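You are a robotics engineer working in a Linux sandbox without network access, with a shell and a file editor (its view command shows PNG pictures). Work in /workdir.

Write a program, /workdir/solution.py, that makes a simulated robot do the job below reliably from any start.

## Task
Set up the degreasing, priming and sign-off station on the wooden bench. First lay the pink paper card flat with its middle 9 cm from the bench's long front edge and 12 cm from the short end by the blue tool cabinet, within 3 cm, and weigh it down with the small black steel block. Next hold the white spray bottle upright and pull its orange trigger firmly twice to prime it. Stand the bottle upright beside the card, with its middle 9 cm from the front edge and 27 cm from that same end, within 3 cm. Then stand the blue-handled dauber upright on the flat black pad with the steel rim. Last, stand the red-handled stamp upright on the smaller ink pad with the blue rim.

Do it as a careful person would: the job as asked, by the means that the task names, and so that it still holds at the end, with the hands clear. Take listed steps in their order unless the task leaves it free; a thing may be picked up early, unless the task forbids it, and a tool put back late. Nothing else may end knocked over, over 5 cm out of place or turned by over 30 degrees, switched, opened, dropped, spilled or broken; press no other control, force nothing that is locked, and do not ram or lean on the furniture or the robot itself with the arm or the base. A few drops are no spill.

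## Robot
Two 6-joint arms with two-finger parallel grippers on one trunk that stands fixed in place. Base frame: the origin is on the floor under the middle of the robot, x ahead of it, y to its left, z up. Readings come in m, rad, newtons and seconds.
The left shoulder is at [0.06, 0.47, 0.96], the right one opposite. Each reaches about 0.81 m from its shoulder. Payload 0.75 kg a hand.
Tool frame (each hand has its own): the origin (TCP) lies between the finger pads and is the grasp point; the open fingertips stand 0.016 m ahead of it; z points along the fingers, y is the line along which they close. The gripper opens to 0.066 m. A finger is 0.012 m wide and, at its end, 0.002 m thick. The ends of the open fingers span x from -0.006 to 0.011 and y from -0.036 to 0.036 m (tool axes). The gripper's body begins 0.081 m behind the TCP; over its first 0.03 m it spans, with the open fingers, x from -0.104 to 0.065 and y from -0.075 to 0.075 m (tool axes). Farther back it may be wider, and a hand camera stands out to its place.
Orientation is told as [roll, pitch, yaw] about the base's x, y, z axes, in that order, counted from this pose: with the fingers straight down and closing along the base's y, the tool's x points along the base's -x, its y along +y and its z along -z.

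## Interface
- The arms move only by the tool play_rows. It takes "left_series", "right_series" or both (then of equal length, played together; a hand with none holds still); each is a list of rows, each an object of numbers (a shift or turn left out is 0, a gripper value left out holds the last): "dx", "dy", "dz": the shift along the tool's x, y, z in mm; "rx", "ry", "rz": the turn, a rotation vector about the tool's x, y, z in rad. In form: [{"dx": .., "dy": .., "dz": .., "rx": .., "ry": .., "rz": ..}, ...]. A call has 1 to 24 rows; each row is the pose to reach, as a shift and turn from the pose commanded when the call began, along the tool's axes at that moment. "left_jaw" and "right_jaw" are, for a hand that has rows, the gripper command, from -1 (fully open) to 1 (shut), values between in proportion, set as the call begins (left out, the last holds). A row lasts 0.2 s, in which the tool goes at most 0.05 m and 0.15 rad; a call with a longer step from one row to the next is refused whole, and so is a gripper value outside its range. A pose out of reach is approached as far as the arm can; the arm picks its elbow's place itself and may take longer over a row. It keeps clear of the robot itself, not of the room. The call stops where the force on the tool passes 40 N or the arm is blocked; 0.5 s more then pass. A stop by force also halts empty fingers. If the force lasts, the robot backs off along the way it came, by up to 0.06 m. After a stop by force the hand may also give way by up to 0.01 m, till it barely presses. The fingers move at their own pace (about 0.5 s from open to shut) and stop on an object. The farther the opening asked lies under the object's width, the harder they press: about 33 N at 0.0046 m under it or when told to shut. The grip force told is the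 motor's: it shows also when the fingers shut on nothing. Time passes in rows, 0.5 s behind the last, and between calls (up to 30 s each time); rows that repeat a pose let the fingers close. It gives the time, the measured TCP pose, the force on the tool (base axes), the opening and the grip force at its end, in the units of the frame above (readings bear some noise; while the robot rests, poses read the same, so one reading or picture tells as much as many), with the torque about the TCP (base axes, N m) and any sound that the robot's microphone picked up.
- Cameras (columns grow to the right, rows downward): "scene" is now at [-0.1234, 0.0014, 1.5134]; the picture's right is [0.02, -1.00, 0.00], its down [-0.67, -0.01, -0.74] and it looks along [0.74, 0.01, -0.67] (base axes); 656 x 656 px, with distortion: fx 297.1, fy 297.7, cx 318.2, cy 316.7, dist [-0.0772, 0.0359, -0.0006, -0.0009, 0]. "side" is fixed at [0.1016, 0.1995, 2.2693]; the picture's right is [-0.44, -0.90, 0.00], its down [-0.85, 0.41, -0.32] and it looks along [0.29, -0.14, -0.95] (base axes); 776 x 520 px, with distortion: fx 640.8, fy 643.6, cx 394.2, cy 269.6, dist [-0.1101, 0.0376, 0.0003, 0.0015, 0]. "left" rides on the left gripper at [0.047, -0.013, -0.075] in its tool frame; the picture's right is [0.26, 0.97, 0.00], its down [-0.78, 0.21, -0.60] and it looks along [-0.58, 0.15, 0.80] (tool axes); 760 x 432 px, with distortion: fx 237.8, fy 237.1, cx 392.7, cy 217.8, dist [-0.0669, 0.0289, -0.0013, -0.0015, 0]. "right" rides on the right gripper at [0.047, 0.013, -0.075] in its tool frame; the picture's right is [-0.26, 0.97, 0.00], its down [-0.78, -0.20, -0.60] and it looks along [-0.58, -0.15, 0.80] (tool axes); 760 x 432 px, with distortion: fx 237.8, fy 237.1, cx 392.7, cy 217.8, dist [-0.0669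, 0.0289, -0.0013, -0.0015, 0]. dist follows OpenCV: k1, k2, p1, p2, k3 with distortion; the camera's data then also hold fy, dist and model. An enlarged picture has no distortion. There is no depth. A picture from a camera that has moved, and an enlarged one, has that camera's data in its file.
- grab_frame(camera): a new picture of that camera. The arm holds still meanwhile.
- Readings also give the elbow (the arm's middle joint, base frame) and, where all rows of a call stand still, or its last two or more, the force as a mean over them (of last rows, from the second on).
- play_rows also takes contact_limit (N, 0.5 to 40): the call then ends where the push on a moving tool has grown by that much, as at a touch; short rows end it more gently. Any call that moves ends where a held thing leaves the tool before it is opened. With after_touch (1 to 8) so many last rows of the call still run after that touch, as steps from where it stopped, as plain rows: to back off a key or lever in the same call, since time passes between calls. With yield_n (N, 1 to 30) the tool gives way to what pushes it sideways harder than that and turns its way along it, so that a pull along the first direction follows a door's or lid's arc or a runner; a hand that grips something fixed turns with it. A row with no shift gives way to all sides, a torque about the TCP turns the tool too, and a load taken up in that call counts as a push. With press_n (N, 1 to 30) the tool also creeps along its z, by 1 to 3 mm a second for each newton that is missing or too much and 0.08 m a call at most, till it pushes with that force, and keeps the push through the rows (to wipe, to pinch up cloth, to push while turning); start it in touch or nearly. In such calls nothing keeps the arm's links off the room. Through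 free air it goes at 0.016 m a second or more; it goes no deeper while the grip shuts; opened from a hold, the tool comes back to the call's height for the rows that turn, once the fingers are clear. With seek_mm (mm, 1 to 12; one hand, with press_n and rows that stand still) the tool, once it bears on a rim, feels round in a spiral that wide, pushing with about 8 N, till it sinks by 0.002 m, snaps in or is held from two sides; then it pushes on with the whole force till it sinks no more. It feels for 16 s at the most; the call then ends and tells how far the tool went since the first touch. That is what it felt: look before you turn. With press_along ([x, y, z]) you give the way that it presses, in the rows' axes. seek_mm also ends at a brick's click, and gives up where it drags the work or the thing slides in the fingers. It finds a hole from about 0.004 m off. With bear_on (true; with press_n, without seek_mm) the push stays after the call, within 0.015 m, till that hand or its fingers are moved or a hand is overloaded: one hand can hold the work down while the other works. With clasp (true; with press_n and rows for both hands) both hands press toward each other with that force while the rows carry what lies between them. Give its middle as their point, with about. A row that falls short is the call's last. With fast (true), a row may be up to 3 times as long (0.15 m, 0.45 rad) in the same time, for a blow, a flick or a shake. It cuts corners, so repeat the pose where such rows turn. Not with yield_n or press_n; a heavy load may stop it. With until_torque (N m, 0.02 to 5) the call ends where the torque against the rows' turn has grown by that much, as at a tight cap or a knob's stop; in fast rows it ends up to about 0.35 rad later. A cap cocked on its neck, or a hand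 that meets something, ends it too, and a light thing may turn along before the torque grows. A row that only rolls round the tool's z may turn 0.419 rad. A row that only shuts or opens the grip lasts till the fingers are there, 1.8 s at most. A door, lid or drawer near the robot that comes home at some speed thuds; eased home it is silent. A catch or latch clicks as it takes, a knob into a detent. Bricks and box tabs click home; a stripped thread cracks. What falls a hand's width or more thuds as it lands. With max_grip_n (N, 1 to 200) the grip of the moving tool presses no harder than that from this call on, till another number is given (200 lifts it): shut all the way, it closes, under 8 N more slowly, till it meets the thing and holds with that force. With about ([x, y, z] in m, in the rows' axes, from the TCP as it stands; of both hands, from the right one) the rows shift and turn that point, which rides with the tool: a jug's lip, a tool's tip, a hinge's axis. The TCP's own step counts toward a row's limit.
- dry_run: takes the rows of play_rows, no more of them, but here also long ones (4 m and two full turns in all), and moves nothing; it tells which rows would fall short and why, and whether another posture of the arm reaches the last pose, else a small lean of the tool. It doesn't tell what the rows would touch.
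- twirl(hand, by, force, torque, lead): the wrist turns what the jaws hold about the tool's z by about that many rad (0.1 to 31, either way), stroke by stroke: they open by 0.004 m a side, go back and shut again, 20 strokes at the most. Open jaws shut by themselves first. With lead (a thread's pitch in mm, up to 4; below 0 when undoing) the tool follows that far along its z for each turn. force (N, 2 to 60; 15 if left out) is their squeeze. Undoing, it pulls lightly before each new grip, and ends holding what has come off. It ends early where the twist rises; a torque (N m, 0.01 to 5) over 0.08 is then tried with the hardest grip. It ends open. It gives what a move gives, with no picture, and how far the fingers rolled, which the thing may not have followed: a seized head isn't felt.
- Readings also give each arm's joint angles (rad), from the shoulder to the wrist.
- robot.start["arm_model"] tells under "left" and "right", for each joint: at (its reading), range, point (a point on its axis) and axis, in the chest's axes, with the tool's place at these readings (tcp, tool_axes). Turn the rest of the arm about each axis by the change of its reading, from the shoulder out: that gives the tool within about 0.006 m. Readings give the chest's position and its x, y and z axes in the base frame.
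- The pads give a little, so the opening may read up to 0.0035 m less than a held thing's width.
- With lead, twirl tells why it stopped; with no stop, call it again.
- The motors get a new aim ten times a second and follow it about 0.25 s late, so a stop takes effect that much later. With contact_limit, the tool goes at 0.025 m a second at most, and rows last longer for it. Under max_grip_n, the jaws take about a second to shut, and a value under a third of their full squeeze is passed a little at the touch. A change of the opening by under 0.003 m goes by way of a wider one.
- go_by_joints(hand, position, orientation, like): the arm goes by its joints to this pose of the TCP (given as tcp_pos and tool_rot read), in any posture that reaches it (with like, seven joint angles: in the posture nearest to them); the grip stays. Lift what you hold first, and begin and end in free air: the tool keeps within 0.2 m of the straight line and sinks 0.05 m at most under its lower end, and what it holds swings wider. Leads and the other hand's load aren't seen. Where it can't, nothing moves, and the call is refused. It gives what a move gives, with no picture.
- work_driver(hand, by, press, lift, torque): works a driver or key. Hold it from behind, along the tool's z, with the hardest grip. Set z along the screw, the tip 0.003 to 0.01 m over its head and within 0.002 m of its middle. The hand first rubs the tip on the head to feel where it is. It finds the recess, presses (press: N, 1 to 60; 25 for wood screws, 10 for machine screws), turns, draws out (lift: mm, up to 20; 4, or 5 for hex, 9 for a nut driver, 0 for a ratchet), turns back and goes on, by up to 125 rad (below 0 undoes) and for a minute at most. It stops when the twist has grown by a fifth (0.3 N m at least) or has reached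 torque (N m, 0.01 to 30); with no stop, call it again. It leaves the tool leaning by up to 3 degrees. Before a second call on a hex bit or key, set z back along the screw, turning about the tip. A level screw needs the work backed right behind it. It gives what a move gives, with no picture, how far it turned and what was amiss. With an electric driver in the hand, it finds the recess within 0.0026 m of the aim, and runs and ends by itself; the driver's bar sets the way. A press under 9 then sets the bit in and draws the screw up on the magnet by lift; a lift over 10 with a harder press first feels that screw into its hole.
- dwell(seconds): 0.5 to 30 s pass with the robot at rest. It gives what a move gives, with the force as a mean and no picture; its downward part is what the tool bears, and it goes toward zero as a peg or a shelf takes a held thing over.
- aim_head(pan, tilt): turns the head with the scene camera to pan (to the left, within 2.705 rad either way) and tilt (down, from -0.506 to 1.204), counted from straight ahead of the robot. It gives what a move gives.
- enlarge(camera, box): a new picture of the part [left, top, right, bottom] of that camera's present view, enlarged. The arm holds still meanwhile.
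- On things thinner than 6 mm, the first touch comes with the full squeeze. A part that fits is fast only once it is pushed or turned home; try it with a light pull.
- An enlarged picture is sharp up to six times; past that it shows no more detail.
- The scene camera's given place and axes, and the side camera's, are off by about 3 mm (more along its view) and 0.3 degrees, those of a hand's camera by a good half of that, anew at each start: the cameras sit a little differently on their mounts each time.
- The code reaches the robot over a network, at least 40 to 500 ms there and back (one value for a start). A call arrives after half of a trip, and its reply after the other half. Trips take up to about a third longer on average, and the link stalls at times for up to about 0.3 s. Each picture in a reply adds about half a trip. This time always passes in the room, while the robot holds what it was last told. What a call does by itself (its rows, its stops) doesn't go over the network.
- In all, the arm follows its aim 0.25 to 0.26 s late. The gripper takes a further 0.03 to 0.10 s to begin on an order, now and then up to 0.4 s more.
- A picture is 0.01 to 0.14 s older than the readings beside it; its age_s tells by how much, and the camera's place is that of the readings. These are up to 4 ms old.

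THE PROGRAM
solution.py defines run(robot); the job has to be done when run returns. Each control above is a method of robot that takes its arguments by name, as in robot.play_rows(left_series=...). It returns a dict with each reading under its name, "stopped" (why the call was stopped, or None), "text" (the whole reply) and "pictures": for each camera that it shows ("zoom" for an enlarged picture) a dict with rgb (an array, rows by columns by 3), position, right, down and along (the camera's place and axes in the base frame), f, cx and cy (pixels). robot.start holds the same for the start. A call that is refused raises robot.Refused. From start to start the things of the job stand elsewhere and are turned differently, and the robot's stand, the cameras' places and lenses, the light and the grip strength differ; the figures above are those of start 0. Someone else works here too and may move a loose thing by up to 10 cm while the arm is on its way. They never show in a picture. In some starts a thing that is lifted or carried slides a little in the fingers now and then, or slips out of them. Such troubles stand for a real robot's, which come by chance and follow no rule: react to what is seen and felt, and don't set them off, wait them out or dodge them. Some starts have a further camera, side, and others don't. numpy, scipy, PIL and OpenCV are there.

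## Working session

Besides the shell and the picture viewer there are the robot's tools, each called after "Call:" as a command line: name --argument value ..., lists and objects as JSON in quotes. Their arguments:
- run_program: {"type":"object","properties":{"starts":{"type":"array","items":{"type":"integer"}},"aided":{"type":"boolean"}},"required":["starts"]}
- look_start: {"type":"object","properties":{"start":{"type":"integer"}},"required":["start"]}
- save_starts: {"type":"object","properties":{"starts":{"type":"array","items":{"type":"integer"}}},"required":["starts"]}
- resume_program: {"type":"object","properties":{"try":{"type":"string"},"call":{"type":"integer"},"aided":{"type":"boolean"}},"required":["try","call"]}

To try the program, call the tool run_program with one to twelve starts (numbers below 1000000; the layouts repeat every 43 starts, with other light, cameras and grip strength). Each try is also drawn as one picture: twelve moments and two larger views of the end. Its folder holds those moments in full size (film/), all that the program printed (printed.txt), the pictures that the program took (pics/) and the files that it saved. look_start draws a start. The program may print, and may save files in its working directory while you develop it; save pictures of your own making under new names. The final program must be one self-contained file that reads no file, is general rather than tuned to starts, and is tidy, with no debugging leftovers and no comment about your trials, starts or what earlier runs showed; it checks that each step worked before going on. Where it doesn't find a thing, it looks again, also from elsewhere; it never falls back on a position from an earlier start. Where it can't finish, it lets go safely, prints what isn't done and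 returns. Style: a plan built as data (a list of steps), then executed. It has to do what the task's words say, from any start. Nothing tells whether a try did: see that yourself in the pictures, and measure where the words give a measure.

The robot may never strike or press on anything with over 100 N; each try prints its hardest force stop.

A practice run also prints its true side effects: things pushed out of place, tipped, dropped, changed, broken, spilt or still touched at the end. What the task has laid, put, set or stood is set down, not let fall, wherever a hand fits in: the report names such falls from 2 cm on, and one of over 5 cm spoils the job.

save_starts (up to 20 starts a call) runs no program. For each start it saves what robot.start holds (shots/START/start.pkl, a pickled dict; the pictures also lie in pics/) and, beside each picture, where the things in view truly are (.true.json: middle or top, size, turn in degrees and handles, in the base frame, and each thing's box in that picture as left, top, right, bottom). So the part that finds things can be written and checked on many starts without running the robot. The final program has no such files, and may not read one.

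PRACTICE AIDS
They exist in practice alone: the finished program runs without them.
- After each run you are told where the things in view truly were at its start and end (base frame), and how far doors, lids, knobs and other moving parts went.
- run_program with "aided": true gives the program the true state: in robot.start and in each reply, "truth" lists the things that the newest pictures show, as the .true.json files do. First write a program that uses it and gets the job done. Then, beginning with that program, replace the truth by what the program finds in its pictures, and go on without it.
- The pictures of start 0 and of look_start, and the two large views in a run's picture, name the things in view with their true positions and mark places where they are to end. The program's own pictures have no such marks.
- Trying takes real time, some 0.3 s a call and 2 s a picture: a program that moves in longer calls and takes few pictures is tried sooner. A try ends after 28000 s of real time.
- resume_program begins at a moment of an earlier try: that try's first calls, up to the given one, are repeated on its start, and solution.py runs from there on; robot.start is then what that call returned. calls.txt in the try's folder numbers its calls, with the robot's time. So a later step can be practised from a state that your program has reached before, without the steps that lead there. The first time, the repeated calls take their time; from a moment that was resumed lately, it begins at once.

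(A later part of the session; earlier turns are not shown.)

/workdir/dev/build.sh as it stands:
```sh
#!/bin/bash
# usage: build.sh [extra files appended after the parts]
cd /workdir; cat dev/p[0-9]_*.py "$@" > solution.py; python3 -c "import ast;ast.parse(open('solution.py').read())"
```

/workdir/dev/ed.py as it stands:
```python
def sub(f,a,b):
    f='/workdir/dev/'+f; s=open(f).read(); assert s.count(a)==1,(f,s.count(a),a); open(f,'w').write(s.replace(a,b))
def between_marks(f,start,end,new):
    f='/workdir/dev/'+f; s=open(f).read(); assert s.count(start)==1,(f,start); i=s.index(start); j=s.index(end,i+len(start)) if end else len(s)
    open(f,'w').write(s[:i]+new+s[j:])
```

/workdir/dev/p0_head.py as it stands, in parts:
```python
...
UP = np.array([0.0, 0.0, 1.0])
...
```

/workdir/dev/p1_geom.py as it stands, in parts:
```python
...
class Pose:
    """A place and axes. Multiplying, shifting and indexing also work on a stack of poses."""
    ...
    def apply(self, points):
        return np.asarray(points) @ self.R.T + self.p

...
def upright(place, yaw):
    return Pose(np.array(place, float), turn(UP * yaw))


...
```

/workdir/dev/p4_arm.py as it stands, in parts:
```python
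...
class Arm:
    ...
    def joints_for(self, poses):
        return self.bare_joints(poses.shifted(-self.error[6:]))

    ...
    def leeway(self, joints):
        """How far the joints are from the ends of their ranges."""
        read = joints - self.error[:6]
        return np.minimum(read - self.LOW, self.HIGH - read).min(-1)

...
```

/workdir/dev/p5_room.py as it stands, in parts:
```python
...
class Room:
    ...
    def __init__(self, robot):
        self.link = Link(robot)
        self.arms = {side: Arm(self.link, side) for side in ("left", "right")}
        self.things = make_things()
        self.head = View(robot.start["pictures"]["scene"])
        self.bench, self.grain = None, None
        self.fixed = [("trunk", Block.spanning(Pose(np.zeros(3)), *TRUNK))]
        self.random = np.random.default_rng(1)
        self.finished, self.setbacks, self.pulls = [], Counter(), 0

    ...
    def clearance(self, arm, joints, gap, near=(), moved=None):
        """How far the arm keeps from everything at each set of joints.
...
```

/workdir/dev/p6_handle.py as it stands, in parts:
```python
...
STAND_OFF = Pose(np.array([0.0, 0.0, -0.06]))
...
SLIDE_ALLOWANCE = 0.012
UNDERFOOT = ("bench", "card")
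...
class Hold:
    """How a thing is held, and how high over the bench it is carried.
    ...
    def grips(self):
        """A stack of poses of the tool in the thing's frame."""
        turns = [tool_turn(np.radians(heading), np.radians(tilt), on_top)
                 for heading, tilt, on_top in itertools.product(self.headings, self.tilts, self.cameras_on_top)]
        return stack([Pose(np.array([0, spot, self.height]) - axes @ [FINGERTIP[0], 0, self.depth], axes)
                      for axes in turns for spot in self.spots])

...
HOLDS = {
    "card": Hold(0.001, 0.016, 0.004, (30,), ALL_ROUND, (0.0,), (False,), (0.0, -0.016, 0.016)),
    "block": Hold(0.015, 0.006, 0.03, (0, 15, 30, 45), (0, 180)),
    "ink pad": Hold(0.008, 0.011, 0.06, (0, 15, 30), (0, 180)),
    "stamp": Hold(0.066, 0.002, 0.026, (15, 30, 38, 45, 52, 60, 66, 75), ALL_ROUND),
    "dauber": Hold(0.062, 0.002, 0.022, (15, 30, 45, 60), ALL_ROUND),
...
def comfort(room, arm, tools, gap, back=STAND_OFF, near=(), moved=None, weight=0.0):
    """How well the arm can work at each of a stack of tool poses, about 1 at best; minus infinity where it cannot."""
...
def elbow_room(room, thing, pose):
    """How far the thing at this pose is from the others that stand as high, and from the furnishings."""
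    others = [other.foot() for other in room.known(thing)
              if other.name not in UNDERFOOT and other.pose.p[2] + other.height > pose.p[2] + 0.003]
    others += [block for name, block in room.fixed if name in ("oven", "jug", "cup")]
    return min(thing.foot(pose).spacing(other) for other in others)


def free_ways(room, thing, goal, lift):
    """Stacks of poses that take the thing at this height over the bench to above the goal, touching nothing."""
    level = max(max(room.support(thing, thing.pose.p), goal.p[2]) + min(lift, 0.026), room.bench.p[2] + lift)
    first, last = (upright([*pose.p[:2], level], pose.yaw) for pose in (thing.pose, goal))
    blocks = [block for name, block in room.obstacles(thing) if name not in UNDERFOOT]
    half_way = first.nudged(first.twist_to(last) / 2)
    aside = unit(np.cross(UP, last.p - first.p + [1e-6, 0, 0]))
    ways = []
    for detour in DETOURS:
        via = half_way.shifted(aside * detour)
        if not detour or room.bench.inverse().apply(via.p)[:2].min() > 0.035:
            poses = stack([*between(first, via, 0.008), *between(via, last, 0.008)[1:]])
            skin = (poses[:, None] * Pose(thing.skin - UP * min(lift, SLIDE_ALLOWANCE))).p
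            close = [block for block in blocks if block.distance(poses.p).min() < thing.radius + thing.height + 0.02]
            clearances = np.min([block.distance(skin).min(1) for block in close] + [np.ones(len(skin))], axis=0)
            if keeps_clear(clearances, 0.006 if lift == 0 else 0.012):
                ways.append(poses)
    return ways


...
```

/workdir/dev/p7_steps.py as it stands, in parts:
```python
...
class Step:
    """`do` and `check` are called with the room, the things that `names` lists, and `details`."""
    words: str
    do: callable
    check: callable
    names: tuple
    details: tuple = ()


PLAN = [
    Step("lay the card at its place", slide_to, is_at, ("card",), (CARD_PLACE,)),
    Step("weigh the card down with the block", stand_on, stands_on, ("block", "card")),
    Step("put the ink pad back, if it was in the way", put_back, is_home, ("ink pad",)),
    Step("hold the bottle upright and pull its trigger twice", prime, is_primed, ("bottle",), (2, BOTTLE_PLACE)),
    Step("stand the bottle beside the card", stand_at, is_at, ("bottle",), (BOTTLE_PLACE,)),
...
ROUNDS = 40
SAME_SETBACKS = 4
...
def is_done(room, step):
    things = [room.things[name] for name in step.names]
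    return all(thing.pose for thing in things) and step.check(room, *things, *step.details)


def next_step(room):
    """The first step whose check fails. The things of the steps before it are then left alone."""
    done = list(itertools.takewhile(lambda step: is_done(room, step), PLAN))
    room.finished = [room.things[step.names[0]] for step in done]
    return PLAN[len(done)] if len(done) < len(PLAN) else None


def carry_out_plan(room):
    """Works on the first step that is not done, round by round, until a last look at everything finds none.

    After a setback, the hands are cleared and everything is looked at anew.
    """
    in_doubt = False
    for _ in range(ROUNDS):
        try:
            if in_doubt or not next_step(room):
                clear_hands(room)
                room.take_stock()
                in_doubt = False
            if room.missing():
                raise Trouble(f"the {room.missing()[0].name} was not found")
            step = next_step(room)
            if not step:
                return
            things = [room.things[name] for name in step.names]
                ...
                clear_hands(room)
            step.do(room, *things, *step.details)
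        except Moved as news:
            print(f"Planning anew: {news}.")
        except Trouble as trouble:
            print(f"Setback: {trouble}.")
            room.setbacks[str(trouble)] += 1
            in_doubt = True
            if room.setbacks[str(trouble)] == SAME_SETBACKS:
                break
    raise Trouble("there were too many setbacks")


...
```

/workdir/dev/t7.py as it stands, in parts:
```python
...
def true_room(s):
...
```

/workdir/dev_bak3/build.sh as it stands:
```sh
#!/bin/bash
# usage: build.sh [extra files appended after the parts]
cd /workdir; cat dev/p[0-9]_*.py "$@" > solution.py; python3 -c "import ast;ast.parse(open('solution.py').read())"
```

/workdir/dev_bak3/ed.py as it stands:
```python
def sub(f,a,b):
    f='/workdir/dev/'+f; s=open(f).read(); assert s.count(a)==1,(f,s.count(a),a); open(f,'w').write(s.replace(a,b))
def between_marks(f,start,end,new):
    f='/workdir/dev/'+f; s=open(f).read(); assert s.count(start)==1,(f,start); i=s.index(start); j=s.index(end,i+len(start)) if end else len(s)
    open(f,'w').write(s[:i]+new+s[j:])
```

```bash
cd /workdir; cat > dev/t17.py <<'E'
__name__='x'
exec(open('/workdir/dev/t7.py').read())
import sys
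room=true_room(5); print(room.bench.p)
name=sys.argv[1]; th=room.things[name]
for o in room.things.values():
    if o is not th: o.pose=None
def fmap(hold):
    HOLDS[name]=hold
    for x in (0.29,0.27,0.24,0.21,0.18,0.12,0.06):
        row=[]
        for y in np.arange(0.04,0.5,0.05):
            s=''
            for yaw in range(0,180,30):
                th.pose=upright(room.bench.apply([x,y,0]),np.radians(yaw))
                if elbow_room(room,th,th.pose)<0: s+=' '; continue
                c=[comfort(room,a,th.pose*hold.grips(),hold.opening,near=[name]).max() for a in room.arms.values()]
                s+='.' if max(c)<-9 else 'LR'[int(np.argmax(c))]
            row.append(s)
        print(x,'|'.join(row))
h=HOLDS[name]; fmap(h)
h2=copy.copy(h); h2.tilts=(0,15,30,38,45); print(); fmap(h2)
th.pose=upright(room.bench.apply([.238,.274,0]),np.radians(45))
arm=room.arms['right']; tools=th.pose*h2.grips()
at=arm.joints_for(tools); bf=arm.joints_for(tools*STAND_OFF)
for i in range(len(at)): print(at[i].round(2),arm.leeway(at[i]).round(2),arm.leeway(bf[i]).round(2),room.clearance(arm,at[i],0.066,(name,*UNDERFOOT)).round(3),room.clearance(arm,bf[i],0.066,(name,)).round(3),(-tools.R[i,2]@arm.mount.R[:,2]).round(2))
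E
python3 dev/t17.py "ink pad"
```

```text
[ 0.43 -0.4   0.9 ]
0.29    .. |   .  |   .  |   .  |   .  |   .  |   .  |   .  | ...  |.     
0.27 RR...R|RR....|RR....|......|......|......|......|......|......|.     
0.24 RRR..R|RRR..R|RRR..R|RRR...|.R....|......|......|......|......|.    .
0.21 RRR.RR|RRR..R|RRR..R|RRR..R|RRR...|.R....|......|......|......|. . ..
0.18 RRRRRR|RRRRRR|RRRR.R|RRRR.R|RRR...|RRR...|......|......|......|L....L
0.12 RRRRRR|RRRRRR|RRRRRR|RRRRRR|RRRR.R|RRRR.R|RRRR..|.RR.LL|L...LL|L..LLL
0.06 RRRRRR|RRRRRR|RRRRRR|RRRRRR|RRRRRR|RRRRRR|RRRRLL|RRRRLL|LRRLLL|LLLLLL

0.29    .. |   .  |   .  |   .  |   .  |   .  |   .  |   .  | ...  |.     
0.27 RRR..R|RRR..R|RR....|RR....|.R....|......|......|......|......|.     
0.24 RRR..R|RRR..R|RRR..R|RRR...|RRR...|.R....|......|......|......|.    .
0.21 RRR.RR|RRRR.R|RRRR.R|RRR..R|RRR...|RRR...|.R....|......|......|. . .L
0.18 RRRRRR|RRRRRR|RRRR.R|RRRR.R|RRRR.R|RRR...|RRR...|......|....LL|L...LL
0.12 RRRRRR|RRRRRR|RRRRRR|RRRRRR|RRRR.R|RRRR.R|RRRR.L|RRR.LL|LRRLLL|LL.LLL
0.06 RRRRRR|RRRRRR|RRRRRR|RRRRRR|RRRRRR|RRRRRR|RRRRLL|RRRRLL|LRRLLL|LLLLLL
[ 0.52  1.15  0.2   0.    1.79 -0.27] -0.3 -0.3 [0.056] [0.025] 0.8
[0.51 1.15 0.2  0.   1.8  2.87] -0.3 -0.3 [0.044] [0.026] 0.8
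[ 0.49  1.14  0.2   0.07  1.55 -0.28] -0.3 -0.3 [0.052] [0.041] 0.63
[0.49 1.14 0.2  0.08 1.55 2.86] -0.3 -0.3 [0.06] [0.043] 0.92
[ 0.47  1.16  0.2   0.16  1.29 -0.32] -0.3 -0.05 [0.044] [0.055] 0.41
[0.47 1.16 0.2  0.16 1.29 2.82] -0.3 0.07 [0.041] [0.055] 0.98
[ 0.46  0.94  0.68  0.26  0.91 -0.42] 0.18 0.42 [0.033] [0.051] 0.28
[0.45 0.91 0.74 0.27 0.87 2.7 ] 0.24 0.29 [0.02] [0.051] 0.99
[ 0.44  0.84  0.91  0.39  0.67 -0.56] 0.31 0.43 [0.021] [0.046] 0.16
[0.44 0.83 0.96 0.41 0.64 2.56] 0.32 0.41 [0.001] [0.043] 0.98
[0.51 1.15 0.2  0.   1.8  2.87] -0.3 -0.3 [0.044] [0.026] 0.8
[ 0.52  1.15  0.2   0.    1.79 -0.27] -0.3 -0.3 [0.056] [0.025] 0.8
[ 0.53  1.17  0.2  -0.07  2.02  2.87] -0.3 -0.3 [0.034] [0.012] 0.63
[ 0.54  1.18  0.2  -0.07  2.02 -0.27] -0.3 -0.3 [0.031] [0.011] 0.92
[ 0.55  1.21  0.2  -0.15  2.24  2.84] -0.39 -0.45 [0.012] [0.003] 0.41
[ 0.55  1.22  0.2  -0.15  2.24 -0.3 ] -0.39 -0.44 [-0.001] [0.003] 0.98
[ 0.56  1.23  0.2  -0.2   2.35  2.82] -0.5 -0.55 [0.001] [0.001] 0.28
[ 0.56  1.24  0.2  -0.2   2.35 -0.32] -0.5 -0.55 [-0.011] [0.001] 0.99
[ 0.56  1.26  0.2  -0.25  2.45  2.79] -0.6 -0.64 [-0.007] [0.] 0.16
[ 0.56  1.26  0.2  -0.24  2.44 -0.35] -0.59 -0.63 [-0.027] [-0.001] 0.98
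```

```bash
cd /workdir; python3 - <<'E'
exec(open('/workdir/dev/ed.py').read())
sub('p6_handle.py','"ink pad": Hold(0.008, 0.011, 0.06, (0, 15, 30), (0, 180)),','"ink pad": Hold(0.008, 0.011, 0.06, (0, 15, 30, 38), (0, 180)),')
sub('p6_handle.py','skin = (poses[:, None] * Pose(thing.skin - UP * min(lift, SLIDE_ALLOWANCE))).p','skin = (poses[:, None] * Pose(thing.skin - UP * np.clip(lift - 0.014, 0.0, SLIDE_ALLOWANCE))).p')
E
python3 dev/t17.py block | head -8; python3 dev/t7.py 20 29 39 19 5 4
```

```text
[ 0.43 -0.4   0.9 ]
0.29 RR....|RRR...|R.....|RR....|......|......|......|......|......|......
0.27 RR...R|RRR..R|RR...R|RR....|R.....|......|......|......|......|......
0.24 RRR..R|RRR..R|RRR..R|RRR..R|R.R...|R.R...|......|......|......|......
0.21 RRR.RR|RRR..R|RRRR.R|RRR..R|RRR...|R.R...|..R...|......|.....L|L.....
0.18 RRRRRR|RRRRRR|RRRR.R|RRRR.R|RRRR.R|RRR...|RRR...|.RR..L|L...LL|L...LL
0.12 RRRRRR|RRRRRR|RRRRRR|RRRRRR|RRRR.R|RRRR.R|RRRRLL|RRRRLL|LRRLLL|LL.LLL
0.06 RRRRRR|RRRRRR|RRRRRR|RRRRRR|RRRRRR|RRRRRR|RRRRLL|RRRRLL|LRRLLL|LLLLLL
20 6s card r h-0 t30b (90,120) | bloc r h51 t15T (90,120) | bott l h-90 t90T (90,278) | daub l h43 t45T (56,476) | stam r h49 t66T (235,273)
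29 6s card r h-50 t30b (90,120) | bloc r h73 t15T (90,120) | bott l h-60 t90T (90,278) | daub l h27 t30T (41,533) | stam r h46 t66T (213,176)
39 12s stam r h-1 t38T (220,200) | card r h-0 t30b (90,120) | bloc r h0 t0b (90,120) | bott l h-70 t90T (80,288) | daub l h-87 t45T (39,592) | stam r h79 t60T (271,96)
19 3s card r h120 t30b (90,120) | bloc r h0 t0b (90,120) | bott l h-90 t90T (90,278) | daub l h22 t30T (82,527) | stam r h-1 t52T (279,163)
5 4s ink  r h73 t30T (220,220) | card r h20 t30b (73,120) | bloc r h0 t0b (57,120) | ink  r h44 t30T (160,115) | overlap -11 | bott l h-60 t90T (80,288) | daub l h9 t45T (110,610) | stam r h36 t60T (160,115)
4 3s ink  r h102 t30T (200,160) | card r h20 t30b (73,120) | bloc r h0 t30T (57,120) | ink  r h73 t38T (158,113) | overlap -10 | bott l h-60 t90T (90,278) | daub l h56 t45T (130,576) | stam r h32 t52T (158,113)
```

```bash
cd /workdir; python3 - <<'E'
exec(open('/workdir/dev/ed.py').read())
sub('p7_steps.py','''    """`do` and `check` are called with the room, the things that `names` lists, and `details`."""
''','''    """`do` and `check` are called with the room, the things that `names` lists, and `details`.

    The later steps do not build on a step that is a `tidying`, so they go on if it has to be given up.
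    """
''')
sub('p7_steps.py','''    details: tuple = ()
''','''    details: tuple = ()
    tidying: bool = False
''')
sub('p7_steps.py','put_back, is_home, ("ink pad",)),','put_back, is_home, ("ink pad",), tidying=True),')
sub('p7_steps.py','lambda step: is_done(room, step), PLAN))','lambda step: step in room.given_up or is_done(room, step), PLAN))')
sub('p7_steps.py','''    in_doubt = False
    for _ in range(ROUNDS):
        try:
''','''    in_doubt = False
    for _ in range(ROUNDS):
        step = None
        try:
''')
sub('p7_steps.py','''            if room.setbacks[str(trouble)] == SAME_SETBACKS:
                break
''','''            if room.setbacks[str(trouble)] >= SAME_SETBACKS:
                if not (step and step.tidying):
                    break
                room.given_up.append(step)
''')
sub('p5_room.py','self.finished, self.setbacks, self.pulls = [], Counter(), 0','self.finished, self.given_up, self.setbacks, self.pulls = [], [], Counter(), 0')
E
bash dev/build.sh dev/dbg.py
```

```text
(no output)
```

Call:
run_program --starts '[5,6,10,11,13,14,15,16,17,18,19,22]' --aided true

```text
start 5: the program ran to its end; ended at 372 s after 233 calls; force stops 0; side effects: none; picture: runs/022_start5/film.png
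truly, at the start (base frame, m): index card middle [0.507, -0.148, 0.901], turned 180.0 degrees; fitting bench top top [0.78, 0.8, 0.9], turned -90.0 degrees; setting block middle [0.48, -0.37, 0.912], turned 180.0 degrees; spray bottle middle [0.468, 0.069, 1.035], turned 90.0 degrees; spray bottle trigger middle [0.468, 0.033, 1.125], turned to -0.0 degrees (shut 0.0, open 20.0); primer dauber middle [0.581, 0.343, 0.942], turned 39.0 degrees; primer pad middle [0.54, 0.21, 0.909], turned -69.0 degrees; rubber stamp middle [0.713, -0.347, 0.939], turned 36.0 degrees; ink pad middle [0.55, -0.285, 0.907], turned 73.0 degrees
truly, at the end (base frame, m): index card middle [0.503, -0.28, 0.901], turned 180.0 degrees; fitting bench top top [0.78, 0.8, 0.9], turned -90.0 degrees; setting block middle [0.488, -0.283, 0.915], turned -121.0 degrees; spray bottle middle [0.522, -0.129, 1.035], turned 96.0 degrees; spray bottle trigger middle [0.526, -0.166, 1.125], turned to -0.0 degrees (shut 0.0, open 20.0); primer dauber middle [0.54, 0.21, 0.961], turned 70.0 degrees; primer pad middle [0.54, 0.21, 0.909], turned -69.0 degrees; rubber stamp middle [0.595, -0.269, 0.954], turned 65.0 degrees; ink pad middle [0.59, -0.281, 0.908], turned 83.0 degrees; plastic cup middle [0.55, 0.51, 0.95], turned 180.0 degrees; kitchen scale tare button middle [0.514, 0.675, 0.919], slid to -0.0 (shut 0.0, open 0.002)
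truly, parts that move: spray bottle trigger turns from 0 (shut) to 20 (open) degrees: -0 at the start, -0 to 20 on the way, -0 at the end; kitchen scale tare button slides from 0 (shut) to 2 (open) mm: -0 at the start, -0 to -0 on the way, -0 at the end; warming oven door turns from 0 (shut) to 110 (open) degrees: 0 at the start, 0 to 0 on the way, 0 at the end; warming oven heat dial turns from 0 (shut) to 270 (open) degrees: -0 at the start, -0 to -0 on the way, -0 at the end; right fitting bench drawer slides from 0 (shut) to 465 (open) mm: 0 at the start, 0 to 0 on the way, 0 at the end
All steps are done.

start 6: the program ran to its end; ended at 348 s after 200 calls; force stops 0; side effects: ink pad was pushed out of place; picture: runs/022_start6/film.png
truly, at the start (base frame, m): index card middle [0.456, -0.005, 0.901], turned -180.0 degrees; fitting bench top top [0.73, 0.9, 0.9], turned -90.0 degrees; setting block middle [0.495, -0.278, 0.912], turned 165.0 degrees; spray bottle middle [0.498, 0.101, 1.035], turned 90.0 degrees; spray bottle trigger middle [0.498, 0.065, 1.125], turned to -0.0 degrees (shut 0.0, open 20.0); primer dauber middle [0.493, 0.5, 0.942], turned -115.0 degrees; primer pad middle [0.474, 0.284, 0.909], turned 161.0 degrees; rubber stamp middle [0.614, -0.228, 0.939], turned -39.0 degrees; ink pad middle [0.478, -0.165, 0.907], turned -140.0 degrees; warming oven door middle [0.711, -0.084, 1.215], turned to 0.0 degrees (shut 0.0, open 110.0)
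truly, at the end (base frame, m): index card middle [0.473, -0.196, 0.901], turned -180.0 degrees; fitting bench top top [0.73, 0.9, 0.9], turned -90.0 degrees; setting block middle [0.485, -0.207, 0.915], turned -150.0 degrees; spray bottle middle [0.472, -0.017, 1.035], turned 78.0 degrees; spray bottle trigger middle [0.464, -0.053, 1.125], turned to -0.0 degrees (shut 0.0, open 20.0); primer dauber middle [0.472, 0.284, 0.961], turned 157.0 degrees; primer pad middle [0.474, 0.284, 0.909], turned 160.0 degrees; rubber stamp middle [0.598, -0.002, 0.953], turned -11.0 degrees; ink pad middle [0.593, -0.004, 0.907], turned -169.0 degrees; plastic cup middle [0.5, 0.61, 0.95], turned -180.0 degrees; kitchen scale tare button middle [0.464, 0.775, 0.919], slid to -0.0 (shut 0.0, open 0.002); adhesive nozzle middle [0.64, 0.555, 0.93], turned -180.0 degrees
truly, parts that move: spray bottle trigger turns from 0 (shut) to 20 (open) degrees: -0 at the start, -0 to 20 on the way, -0 at the end; warming oven door turns from 0 (shut) to 110 (open) degrees: 0 at the start, 0 to 0 on the way, 0 at the end; warming oven heat dial turns from 0 (shut) to 270 (open) degrees: -0 at the start, -0 to -0 on the way, -0 at the end; right fitting bench drawer slides from 0 (shut) to 465 (open) mm: 0 at the start, 0 to 0 on the way, 0 at the end; kitchen scale tare button slides from 0 (shut) to 2 (open) mm: -0 at the start, -0 to -0 on the way, -0 at the end
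Planning anew: the ink pad is not where it was.
Setback: no way was found to move the ink pad.
Setback: no way was found to move the ink pad.
Setback: no way was found to move the ink pad.
Setback: no way was found to move the ink pad.
Not done: put the ink pad back, if it was in the way.

start 10: the program ran to its end; ended at 271 s after 172 calls; force stops 0; side effects: none; picture: runs/022_start10/film.png
truly, at the start (base frame, m): index card middle [0.434, -0.118, 0.901], turned 180.0 degrees; fitting bench top top [0.73, 0.85, 0.9], turned -90.0 degrees; setting block middle [0.452, -0.328, 0.912], turned 0.0 degrees; spray bottle middle [0.459, -0.001, 1.035], turned 90.0 degrees; spray bottle trigger middle [0.459, -0.037, 1.125], turned to -0.0 degrees (shut 0.0, open 20.0); primer dauber middle [0.548, 0.402, 0.942], turned 69.0 degrees; primer pad middle [0.432, 0.185, 0.909], turned -53.0 degrees; rubber stamp middle [0.48, -0.215, 0.939], turned 24.0 degrees; ink pad middle [0.614, -0.239, 0.907], turned 4.0 degrees
truly, at the end (base frame, m): index card middle [0.473, -0.231, 0.901], turned 178.0 degrees; fitting bench top top [0.73, 0.85, 0.9], turned -90.0 degrees; setting block middle [0.475, -0.229, 0.915], turned -3.0 degrees; spray bottle middle [0.473, -0.07, 1.035], turned 99.0 degrees; spray bottle trigger middle [0.479, -0.106, 1.125], turned to -0.0 degrees (shut 0.0, open 20.0); primer dauber middle [0.431, 0.185, 0.961], turned 99.0 degrees; primer pad middle [0.432, 0.185, 0.909], turned -53.0 degrees; rubber stamp middle [0.615, -0.237, 0.953], turned 2.0 degrees; ink pad middle [0.614, -0.239, 0.907], turned 5.0 degrees; plastic cup middle [0.5, 0.56, 0.95], turned 180.0 degrees; adhesive nozzle middle [0.64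, 0.505, 0.93], turned 180.0 degrees; kitchen scale middle [0.55, 0.78, 0.909], turned -90.0 degrees
truly, parts that move: spray bottle trigger turns from 0 (shut) to 20 (open) degrees: -0 at the start, -0 to 20 on the way, -0 at the end; kitchen scale tare button slides from 0 (shut) to 2 (open) mm: -0 at the start, -0 to -0 on the way, -0 at the end; warming oven heat dial turns from 0 (shut) to 270 (open) degrees: -0 at the start, -0 to -0 on the way, -0 at the end; warming oven door turns from 0 (shut) to 110 (open) degrees: 0 at the start, 0 to 0 on the way, 0 at the end; right fitting bench drawer slides from 0 (shut) to 465 (open) mm: 0 at the start, 0 to 0 on the way, 0 at the end
All steps are done.

start 11: the program ran to its end; ended at 277 s after 175 calls; force stops 0; side effects: none; picture: runs/022_start11/film.png
truly, at the start (base frame, m): index card middle [0.493, -0.178, 0.901], turned 180.0 degrees; fitting bench top top [0.78, 0.85, 0.9], turned -90.0 degrees; setting block middle [0.48, -0.32, 0.912], turned 180.0 degrees; spray bottle middle [0.502, 0.031, 1.035], turned 90.0 degrees; spray bottle trigger middle [0.502, -0.005, 1.125], turned to -0.0 degrees (shut 0.0, open 20.0); primer dauber middle [0.512, 0.333, 0.942], turned 152.0 degrees; primer pad middle [0.51, 0.221, 0.909], turned 30.0 degrees; rubber stamp middle [0.519, -0.271, 0.939], turned -4.0 degrees; ink pad middle [0.702, -0.175, 0.907], turned -67.0 degrees
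truly, at the end (base frame, m): index card middle [0.525, -0.229, 0.901], turned 179.0 degrees; fitting bench top top [0.78, 0.85, 0.9], turned -90.0 degrees; setting block middle [0.527, -0.229, 0.915], turned -179.0 degrees; spray bottle middle [0.514, -0.067, 1.035], turned 92.0 degrees; spray bottle trigger middle [0.515, -0.104, 1.125], turned to -0.0 degrees (shut 0.0, open 20.0); primer dauber middle [0.509, 0.221, 0.961], turned -174.0 degrees; primer pad middle [0.51, 0.221, 0.909], turned 30.0 degrees; rubber stamp middle [0.703, -0.175, 0.953], turned -20.0 degrees; ink pad middle [0.702, -0.175, 0.907], turned -67.0 degrees; plastic cup middle [0.55, 0.56, 0.95], turned 180.0 degrees; kitchen scale tare button middle [0.514, 0.725, 0.919], slid to -0.0 (shut 0.0, open 0.002)
truly, parts that move: spray bottle trigger turns from 0 (shut) to 20 (open) degrees: -0 at the start, -0 to 20 on the way, -0 at the end; kitchen scale tare button slides from 0 (shut) to 2 (open) mm: -0 at the start, -0 to -0 on the way, -0 at the end; warming oven heat dial turns from 0 (shut) to 270 (open) degrees: -0 at the start, -0 to -0 on the way, -0 at the end; warming oven door turns from 0 (shut) to 110 (open) degrees: 0 at the start, 0 to 0 on the way, 0 at the end; right fitting bench drawer slides from 0 (shut) to 465 (open) mm: 0 at the start, 0 to 0 on the way, 0 at the end
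All steps are done.

start 13: the program ran to its end; ended at 353 s after 195 calls; force stops 0; side effects: none; picture: runs/022_start13/film.png
truly, at the start (base frame, m): index card middle [0.494, -0.172, 0.901], turned -180.0 degrees; fitting bench top top [0.73, 0.75, 0.9], turned -90.0 degrees; setting block middle [0.457, -0.433, 0.912], turned -118.0 degrees; spray bottle middle [0.46, -0.02, 1.035], turned 90.0 degrees; spray bottle trigger middle [0.46, -0.056, 1.125], turned to -0.0 degrees (shut 0.0, open 20.0); primer dauber middle [0.486, 0.361, 0.942], turned 172.0 degrees; primer pad middle [0.428, 0.221, 0.909], turned 102.0 degrees; rubber stamp middle [0.448, -0.344, 0.939], turned 90.0 degrees; ink pad middle [0.663, -0.192, 0.907], turned -54.0 degrees; plastic cup middle [0.5, 0.46, 0.95], turned -180.0 degrees; kitchen scale tare button middle [0.464, 0.625, 0.919], slid to -0.0 (shut 0.0, open 0.002); adhesive nozzle middle [0.64, 0.405, 0.93], turned -180.0 degrees; kitchen scale middle [0.55, 0.68, 0.909], turned -90.0 degrees; adhesive nozzle middle [0.67, 0.485, 0.93], turned -180.0 degrees; sponge middle [0.7, 0.3, 0.916]; adhesive nozzle middle [0.745, 0.43, 0.93], turned -180.0 degrees
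truly, at the end (base frame, m): index card middle [0.472, -0.333, 0.901], turned 179.0 degrees; fitting bench top top [0.73, 0.75, 0.9], turned -90.0 degrees; setting block middle [0.476, -0.331, 0.915], turned -122.0 degrees; spray bottle middle [0.473, -0.181, 1.035], turned 95.0 degrees; spray bottle trigger middle [0.476, -0.217, 1.125], turned to -0.0 degrees (shut 0.0, open 20.0); primer dauber middle [0.429, 0.22, 0.961], turned 112.0 degrees; primer pad middle [0.428, 0.221, 0.909], turned 102.0 degrees; rubber stamp middle [0.665, -0.193, 0.953], turned 110.0 degrees; ink pad middle [0.664, -0.191, 0.907], turned -55.0 degrees; kitchen scale tare button middle [0.464, 0.625, 0.919], slid to -0.0 (shut 0.0, open 0.002); plastic cup middle [0.5, 0.46, 0.95], turned -180.0 degrees; kitchen scale middle [0.55, 0.68, 0.909], turned -90.0 degrees
truly, parts that move: spray bottle trigger turns from 0 (shut) to 20 (open) degrees: -0 at the start, -0 to 20 on the way, -0 at the end; kitchen scale tare button slides from 0 (shut) to 2 (open) mm: -0 at the start, -0 to -0 on the way, -0 at the end; warming oven door turns from 0 (shut) to 110 (open) degrees: 0 at the start, 0 to 0 on the way, 0 at the end; warming oven heat dial turns from 0 (shut) to 270 (open) degrees: -0 at the start, -0 to -0 on the way, -0 at the end; right fitting bench drawer slides from 0 (shut) to 465 (open) mm: 0 at the start, 0 to 0 on the way, 0 at the end
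All steps are done.

start 14: the program ran to its end; ended at 388 s after 204 calls; force stops 0; side effects: none; picture: runs/022_start14/film.png
truly, at the start (base frame, m): index card middle [0.472, -0.143, 0.901], turned 180.0 degrees; fitting bench top top [0.73, 0.85, 0.9], turned -90.0 degrees; setting block middle [0.45, -0.328, 0.912], turned -23.0 degrees; spray bottle middle [0.436, -0.012, 1.035], turned 90.0 degrees; spray bottle trigger middle [0.436, -0.048, 1.125], turned to -0.0 degrees (shut 0.0, open 20.0); primer dauber middle [0.489, 0.313, 0.942], turned 18.0 degrees; primer pad middle [0.491, 0.157, 0.909], turned -23.0 degrees; rubber stamp middle [0.44, -0.255, 0.939], turned 70.0 degrees; ink pad middle [0.653, -0.266, 0.907], turned -167.0 degrees; plastic cup middle [0.5, 0.56, 0.95], turned 180.0 degrees; adhesive nozzle middle [0.64, 0.505, 0.93], turned 180.0 degrees; kitchen scale tare button middle [0.464, 0.725, 0.919], slid to -0.0 (shut 0.0, open 0.002); adhesive nozzle middle [0.67, 0.585, 0.93], turned 180.0 degrees; sponge middle [0.7, 0.4, 0.916]; measuring jug middle [0.68, 0.24, 0.972], turned 20.0 degrees; kitchen scale middle [0.55, 0.78, 0.909], turned -90.0 degrees
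truly, at the end (base frame, m): index card middle [0.472, -0.23, 0.901], turned 179.0 degrees; fitting bench top top [0.73, 0.85, 0.9], turned -90.0 degrees; setting block middle [0.473, -0.227, 0.915], turned 0.0 degrees; spray bottle middle [0.484, -0.079, 1.035], turned 80.0 degrees; spray bottle trigger middle [0.477, -0.116, 1.125], turned to -0.0 degrees (shut 0.0, open 20.0); primer dauber middle [0.489, 0.157, 0.961], turned -23.0 degrees; primer pad middle [0.491, 0.157, 0.909], turned -23.0 degrees; rubber stamp middle [0.649, -0.263, 0.953], turned 32.0 degrees; ink pad middle [0.654, -0.266, 0.907], turned -167.0 degrees; plastic cup middle [0.5, 0.56, 0.95], turned 180.0 degrees; kitchen scale tare button middle [0.464, 0.725, 0.919], slid to -0.0 (shut 0.0, open 0.002); adhesive nozzle middle [0.64, 0.505, 0.93], turned 180.0 degrees; kitchen scale middle [0.55, 0.78, 0.909], turned -90.0 degrees
truly, parts that move: spray bottle trigger turns from 0 (shut) to 20 (open) degrees: -0 at the start, -0 to 20 on the way, -0 at the end; kitchen scale tare button slides from 0 (shut) to 2 (open) mm: -0 at the start, -0 to -0 on the way, -0 at the end; warming oven door turns from 0 (shut) to 110 (open) degrees: 0 at the start, 0 to 0 on the way, 0 at the end; warming oven heat dial turns from 0 (shut) to 270 (open) degrees: -0 at the start, -0 to -0 on the way, -0 at the end; right fitting bench drawer slides from 0 (shut) to 465 (open) mm: 0 at the start, 0 to 0 on the way, 0 at the end
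Setback: the left hand does not see the bottle.
Setback: the stamp slipped out of the hand.
Setback: the right arm was stopped: stopped in row 1 (right hand): the held thing left the tool; the commanded pose is now the measured one.
All steps are done.

start 15: the program ran to its end; ended at 266 s after 177 calls; force stops 0; side effects: none; picture: runs/022_start15/film.png
truly, at the start (base frame, m): index card middle [0.476, -0.173, 0.901], turned -180.0 degrees; fitting bench top top [0.78, 0.8, 0.9], turned -90.0 degrees; setting block middle [0.461, -0.386, 0.912], turned 176.0 degrees; spray bottle middle [0.505, -0.059, 1.035], turned 90.0 degrees; spray bottle trigger middle [0.505, -0.095, 1.125], turned to -0.0 degrees (shut 0.0, open 20.0); primer dauber middle [0.535, 0.388, 0.942], turned -134.0 degrees; primer pad middle [0.529, 0.276, 0.909], turned 117.0 degrees; rubber stamp middle [0.579, -0.267, 0.939], turned 56.0 degrees; ink pad middle [0.689, -0.165, 0.907], turned 39.0 degrees
truly, at the end (base frame, m): index card middle [0.523, -0.282, 0.901], turned 178.0 degrees; fitting bench top top [0.78, 0.8, 0.9], turned -90.0 degrees; setting block middle [0.525, -0.28, 0.915], turned 178.0 degrees; spray bottle middle [0.516, -0.121, 1.035], turned 86.0 degrees; spray bottle trigger middle [0.513, -0.157, 1.125], turned to -0.0 degrees (shut 0.0, open 20.0); primer dauber middle [0.526, 0.275, 0.961], turned -93.0 degrees; primer pad middle [0.529, 0.276, 0.909], turned 117.0 degrees; rubber stamp middle [0.692, -0.163, 0.953], turned 44.0 degrees; ink pad middle [0.69, -0.165, 0.907], turned 38.0 degrees; plastic cup middle [0.55, 0.51, 0.95], turned -180.0 degrees; kitchen scale tare button middle [0.514, 0.675, 0.919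], slid to -0.0 (shut 0.0, open 0.002)
truly, parts that move: spray bottle trigger turns from 0 (shut) to 20 (open) degrees: -0 at the start, -0 to 20 on the way, -0 at the end; kitchen scale tare button slides from 0 (shut) to 2 (open) mm: -0 at the start, -0 to -0 on the way, -0 at the end; warming oven heat dial turns from 0 (shut) to 270 (open) degrees: -0 at the start, -0 to -0 on the way, -0 at the end; warming oven door turns from 0 (shut) to 110 (open) degrees: 0 at the start, 0 to 0 on the way, 0 at the end; right fitting bench drawer slides from 0 (shut) to 465 (open) mm: 0 at the start, 0 to 0 on the way, 0 at the end
All steps are done.

start 16: the program ran to its end; ended at 248 s after 139 calls; force stops 0; side effects: none; picture: runs/022_start16/film.png
truly, at the start (base frame, m): index card middle [0.43, -0.101, 0.901], turned 180.0 degrees; fitting bench top top [0.73, 0.85, 0.9], turned -90.0 degrees; setting block middle [0.462, -0.322, 0.912], turned -8.0 degrees; spray bottle middle [0.41, 0.062, 1.035], turned 90.0 degrees; spray bottle trigger middle [0.41, 0.026, 1.125], turned to -0.0 degrees (shut 0.0, open 20.0); primer dauber middle [0.519, 0.322, 0.942], turned 23.0 degrees; primer pad middle [0.445, 0.204, 0.909], turned 4.0 degrees; rubber stamp middle [0.606, -0.248, 0.939], turned -94.0 degrees; ink pad middle [0.58, -0.143, 0.907], turned 95.0 degrees; warming oven door middle [0.711, -0.134, 1.215], turned to 0.0 degrees (shut 0.0, open 110.0); warming oven heat dial middle [0.694, -0.24, 0.972], turned to -0.0 degrees (shut 0.0, open 270.0)
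truly, at the end (base frame, m): index card middle [0.474, -0.229, 0.901], turned 180.0 degrees; fitting bench top top [0.73, 0.85, 0.9], turned -90.0 degrees; setting block middle [0.477, -0.226, 0.915], turned 1.0 degrees; spray bottle middle [0.479, -0.08, 1.035], turned 104.0 degrees; spray bottle trigger middle [0.488, -0.116, 1.125], turned to -0.0 degrees (shut 0.0, open 20.0); primer dauber middle [0.445, 0.202, 0.961], turned 3.0 degrees; primer pad middle [0.445, 0.204, 0.909], turned 4.0 degrees; rubber stamp middle [0.582, -0.143, 0.953], turned -83.0 degrees; ink pad middle [0.58, -0.143, 0.907], turned 95.0 degrees; plastic cup middle [0.5, 0.56, 0.95], turned 180.0 degrees; kitchen scale tare button middle [0.464, 0.725, 0.919], slid to -0.0 (shut 0.0, open 0.002); adhesive nozzle middle [0.64, 0.505, 0.93], turned 180.0 degrees; kitchen scale middle [0.55, 0.78, 0.909], turned -90.0 degrees
truly, parts that move: spray bottle trigger turns from 0 (shut) to 20 (open) degrees: -0 at the start, -0 to 20 on the way, -0 at the end; warming oven door turns from 0 (shut) to 110 (open) degrees: 0 at the start, 0 to 0 on the way, 0 at the end; warming oven heat dial turns from 0 (shut) to 270 (open) degrees: -0 at the start, -0 to -0 on the way, -0 at the end; kitchen scale tare button slides from 0 (shut) to 2 (open) mm: -0 at the start, -0 to -0 on the way, -0 at the end; right fitting bench drawer slides from 0 (shut) to 465 (open) mm: 0 at the start, 0 to 0 on the way, 0 at the end
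All steps are done.

start 17: the program ran to its end; ended at 275 s after 145 calls; force stops 0; side effects: none; picture: runs/022_start17/film.png
truly, at the start (base frame, m): index card middle [0.394, 0.008, 0.901], turned -180.0 degrees; fitting bench top top [0.68, 1.0, 0.9], turned -90.0 degrees; setting block middle [0.38, -0.17, 0.912], turned -180.0 degrees; spray bottle middle [0.446, 0.17, 1.035], turned 90.0 degrees; spray bottle trigger middle [0.446, 0.134, 1.125], turned to -0.0 degrees (shut 0.0, open 20.0); primer dauber middle [0.364, 0.448, 0.942], turned 77.0 degrees; primer pad middle [0.448, 0.3, 0.909], turned -140.0 degrees; rubber stamp middle [0.591, -0.165, 0.939], turned -145.0 degrees; ink pad middle [0.563, 0.04, 0.907], turned 57.0 degrees; warming oven door middle [0.661, 0.016, 1.215], turned to 0.0 degrees (shut 0.0, open 110.0); warming oven heat dial middle [0.644, -0.09, 0.972], turned to -0.0 degrees (shut 0.0, open 270.0); measuring jug middle [0.63, 0.39, 0.972], turned 20.0 degrees; right fitting bench drawer middle [0.547, 0.261, 0.777], slid to 0.0 (shut 0.0, open 0.465)
truly, at the end (base frame, m): index card middle [0.424, -0.08, 0.901], turned 180.0 degrees; setting block middle [0.427, -0.078, 0.915], turned 179.0 degrees; spray bottle middle [0.422, 0.074, 1.035], turned 84.0 degrees; spray bottle trigger middle [0.418, 0.038, 1.125], turned to -0.0 degrees (shut 0.0, open 20.0); primer dauber middle [0.447, 0.298, 0.961], turned 40.0 degrees; primer pad middle [0.448, 0.3, 0.909], turned -140.0 degrees; rubber stamp middle [0.565, 0.042, 0.953], turned -126.0 degrees; ink pad middle [0.564, 0.041, 0.907], turned 57.0 degrees; plastic cup middle [0.45, 0.71, 0.95], turned -180.0 degrees; adhesive nozzle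 middle [0.59, 0.655, 0.93], turned -180.0 degrees; measuring jug middle [0.63, 0.39, 0.972], turned 20.0 degrees; kitchen scale tare button middle [0.414, 0.875, 0.919], slid to -0.0 (shut 0.0, open 0.002); sponge middle [0.65, 0.55, 0.916]
truly, parts that move: spray bottle trigger turns from 0 (shut) to 20 (open) degrees: -0 at the start, -0 to 20 on the way, -0 at the end; warming oven door turns from 0 (shut) to 110 (open) degrees: 0 at the start, 0 to 0 on the way, 0 at the end; warming oven heat dial turns from 0 (shut) to 270 (open) degrees: -0 at the start, -0 to -0 on the way, -0 at the end; right fitting bench drawer slides from 0 (shut) to 465 (open) mm: 0 at the start, 0 to 0 on the way, 0 at the end; kitchen scale tare button slides from 0 (shut) to 2 (open) mm: -0 at the start, -0 to -0 on the way, -0 at the end
All steps are done.

start 18: the program ran to its end; ended at 296 s after 183 calls; force stops 0; side effects: none; picture: runs/022_start18/film.png
truly, at the start (base frame, m): index card middle [0.436, -0.327, 0.901], turned -180.0 degrees; fitting bench top top [0.73, 0.75, 0.9], turned -90.0 degrees; setting block middle [0.4, -0.432, 0.912], turned -89.0 degrees; spray bottle middle [0.481, -0.066, 1.035], turned 90.0 degrees; spray bottle trigger middle [0.481, -0.102, 1.125], turned to -0.0 degrees (shut 0.0, open 20.0); primer dauber middle [0.468, 0.32, 0.942], turned 175.0 degrees; primer pad middle [0.464, 0.054, 0.909], turned -168.0 degrees; rubber stamp middle [0.545, -0.389, 0.939], turned 18.0 degrees; ink pad middle [0.657, -0.312, 0.907], turned -48.0 degrees; plastic cup middle [0.5, 0.46, 0.95], turned -180.0 degrees; kitchen scale tare button middle [0.464, 0.625, 0.919], slid to -0.0 (shut 0.0, open 0.002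); adhesive nozzle middle [0.64, 0.405, 0.93], turned -180.0 degrees; kitchen scale middle [0.55, 0.68, 0.909], turned -90.0 degrees; adhesive nozzle middle [0.67, 0.485, 0.93], turned -180.0 degrees; sponge middle [0.7, 0.3, 0.916]; adhesive nozzle middle [0.745, 0.43, 0.93], turned -180.0 degrees
truly, at the end (base frame, m): index card middle [0.476, -0.325, 0.901], turned -179.0 degrees; fitting bench top top [0.73, 0.75, 0.9], turned -90.0 degrees; setting block middle [0.478, -0.325, 0.915], turned -58.0 degrees; spray bottle middle [0.479, -0.166, 1.035], turned 106.0 degrees; spray bottle trigger middle [0.489, -0.202, 1.125], turned to -0.0 degrees (shut 0.0, open 20.0); primer dauber middle [0.464, 0.055, 0.961], turned -179.0 degrees; primer pad middle [0.464, 0.054, 0.909], turned -168.0 degrees; rubber stamp middle [0.661, -0.312, 0.953], turned 9.0 degrees; ink pad middle [0.658, -0.312, 0.907], turned -48.0 degrees; plastic cup middle [0.5, 0.46, 0.95], turned -180.0 degrees; kitchen scale tare button middle [0.464, 0.625, 0.919], slid to -0.0 (shut 0.0, open 0.002); kitchen scale middle [0.55, 0.68, 0.909], turned -90.0 degrees; adhesive nozzle middle [0.64, 0.405, 0.93], turned -180.0 degrees
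truly, parts that move: spray bottle trigger turns from 0 (shut) to 20 (open) degrees: -0 at the start, -0 to 20 on the way, -0 at the end; kitchen scale tare button slides from 0 (shut) to 2 (open) mm: -0 at the start, -0 to -0 on the way, -0 at the end; warming oven door turns from 0 (shut) to 110 (open) degrees: 0 at the start, 0 to 0 on the way, 0 at the end; warming oven heat dial turns from 0 (shut) to 270 (open) degrees: -0 at the start, -0 to -0 on the way, -0 at the end; right fitting bench drawer slides from 0 (shut) to 465 (open) mm: 0 at the start, 0 to 0 on the way, 0 at the end
All steps are done.

start 19: the program ran to its end; ended at 243 s after 163 calls; force stops 0; side effects: none; picture: runs/022_start19/film.png
truly, at the start (base frame, m): index card middle [0.434, -0.173, 0.901], turned 180.0 degrees; fitting bench top top [0.73, 0.85, 0.9], turned -90.0 degrees; setting block middle [0.419, -0.33, 0.912], turned -167.0 degrees; spray bottle middle [0.47, -0.009, 1.035], turned 90.0 degrees; spray bottle trigger middle [0.47, -0.045, 1.125], turned to -0.0 degrees (shut 0.0, open 20.0); primer dauber middle [0.557, 0.414, 0.942], turned -158.0 degrees; primer pad middle [0.462, 0.177, 0.909], turned -148.0 degrees; rubber stamp middle [0.649, -0.264, 0.939], turned 169.0 degrees; ink pad middle [0.659, -0.187, 0.907], turned 12.0 degrees
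truly, at the end (base frame, m): index card middle [0.475, -0.231, 0.901], turned -180.0 degrees; fitting bench top top [0.73, 0.85, 0.9], turned -90.0 degrees; setting block middle [0.476, -0.23, 0.915], turned -179.0 degrees; spray bottle middle [0.475, -0.083, 1.035], turned 96.0 degrees; spray bottle trigger middle [0.479, -0.12, 1.125], turned to -0.0 degrees (shut 0.0, open 20.0); primer dauber middle [0.461, 0.177, 0.961], turned -146.0 degrees; primer pad middle [0.462, 0.177, 0.909], turned -148.0 degrees; rubber stamp middle [0.661, -0.184, 0.953], turned -178.0 degrees; ink pad middle [0.659, -0.187, 0.907], turned 12.0 degrees; plastic cup middle [0.5, 0.56, 0.95], turned 180.0 degrees; kitchen scale tare button middle [0.464, 0.725, 0.919], slid to -0.0 (shut 0.0, open 0.002); adhesive nozzle middle [0.64, 0.505, 0.93], turned 180.0 degrees; kitchen scale middle [0.55, 0.78, 0.909], turned -90.0 degrees
truly, parts that move: spray bottle trigger turns from 0 (shut) to 20 (open) degrees: -0 at the start, -0 to 20 on the way, -0 at the end; kitchen scale tare button slides from 0 (shut) to 2 (open) mm: -0 at the start, -0 to -0 on the way, -0 at the end; warming oven heat dial turns from 0 (shut) to 270 (open) degrees: -0 at the start, -0 to -0 on the way, -0 at the end; warming oven door turns from 0 (shut) to 110 (open) degrees: 0 at the start, 0 to 0 on the way, 0 at the end; right fitting bench drawer slides from 0 (shut) to 465 (open) mm: 0 at the start, 0 to 0 on the way, 0 at the end
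All steps are done.

start 22: the program ran to its end; ended at 347 s after 199 calls; force stops 0; side effects: none; picture: runs/022_start22/film.png
truly, at the start (base frame, m): index card middle [0.483, -0.146, 0.901], turned 180.0 degrees; fitting bench top top [0.78, 0.8, 0.9], turned -90.0 degrees; setting block middle [0.521, -0.375, 0.912], turned -5.0 degrees; spray bottle middle [0.524, -0.04, 1.035], turned 90.0 degrees; spray bottle trigger middle [0.524, -0.076, 1.125], turned to -0.0 degrees (shut 0.0, open 20.0); primer dauber middle [0.518, 0.291, 0.942], turned 177.0 degrees; primer pad middle [0.546, 0.121, 0.909], turned 69.0 degrees; rubber stamp middle [0.498, -0.255, 0.939], turned -48.0 degrees; ink pad middle [0.697, -0.296, 0.907], turned 124.0 degrees
truly, at the end (base frame, m): index card middle [0.523, -0.279, 0.901], turned 180.0 degrees; fitting bench top top [0.78, 0.8, 0.9], turned -90.0 degrees; setting block middle [0.528, -0.279, 0.915], turned 0.0 degrees; spray bottle middle [0.526, -0.135, 1.035], turned 106.0 degrees; spray bottle trigger middle [0.536, -0.171, 1.125], turned to -0.0 degrees (shut 0.0, open 20.0); primer dauber middle [0.543, 0.119, 0.961], turned 105.0 degrees; primer pad middle [0.546, 0.121, 0.909], turned 69.0 degrees; rubber stamp middle [0.697, -0.297, 0.953], turned -68.0 degrees; ink pad middle [0.697, -0.296, 0.907], turned 124.0 degrees; plastic cup middle [0.55, 0.51, 0.95], turned 180.0 degrees; kitchen scale tare button middle [0.514, 0.675, 0.919], slid to -0.0 (shut 0.0, open 0.002); kitchen scale middle [0.6, 0.73, 0.909], turned -90.0 degrees
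truly, parts that move: spray bottle trigger turns from 0 (shut) to 20 (open) degrees: -0 at the start, -0 to 20 on the way, -0 at the end; kitchen scale tare button slides from 0 (shut) to 2 (open) mm: -0 at the start, -0 to -0 on the way, -0 at the end; warming oven door turns from 0 (shut) to 110 (open) degrees: 0 at the start, 0 to 0 on the way, 0 at the end; warming oven heat dial turns from 0 (shut) to 270 (open) degrees: -0 at the start, -0 to -0 on the way, -0 at the end; right fitting bench drawer slides from 0 (shut) to 465 (open) mm: 0 at the start, 0 to 0 on the way, 0 at the end
All steps are done.
```

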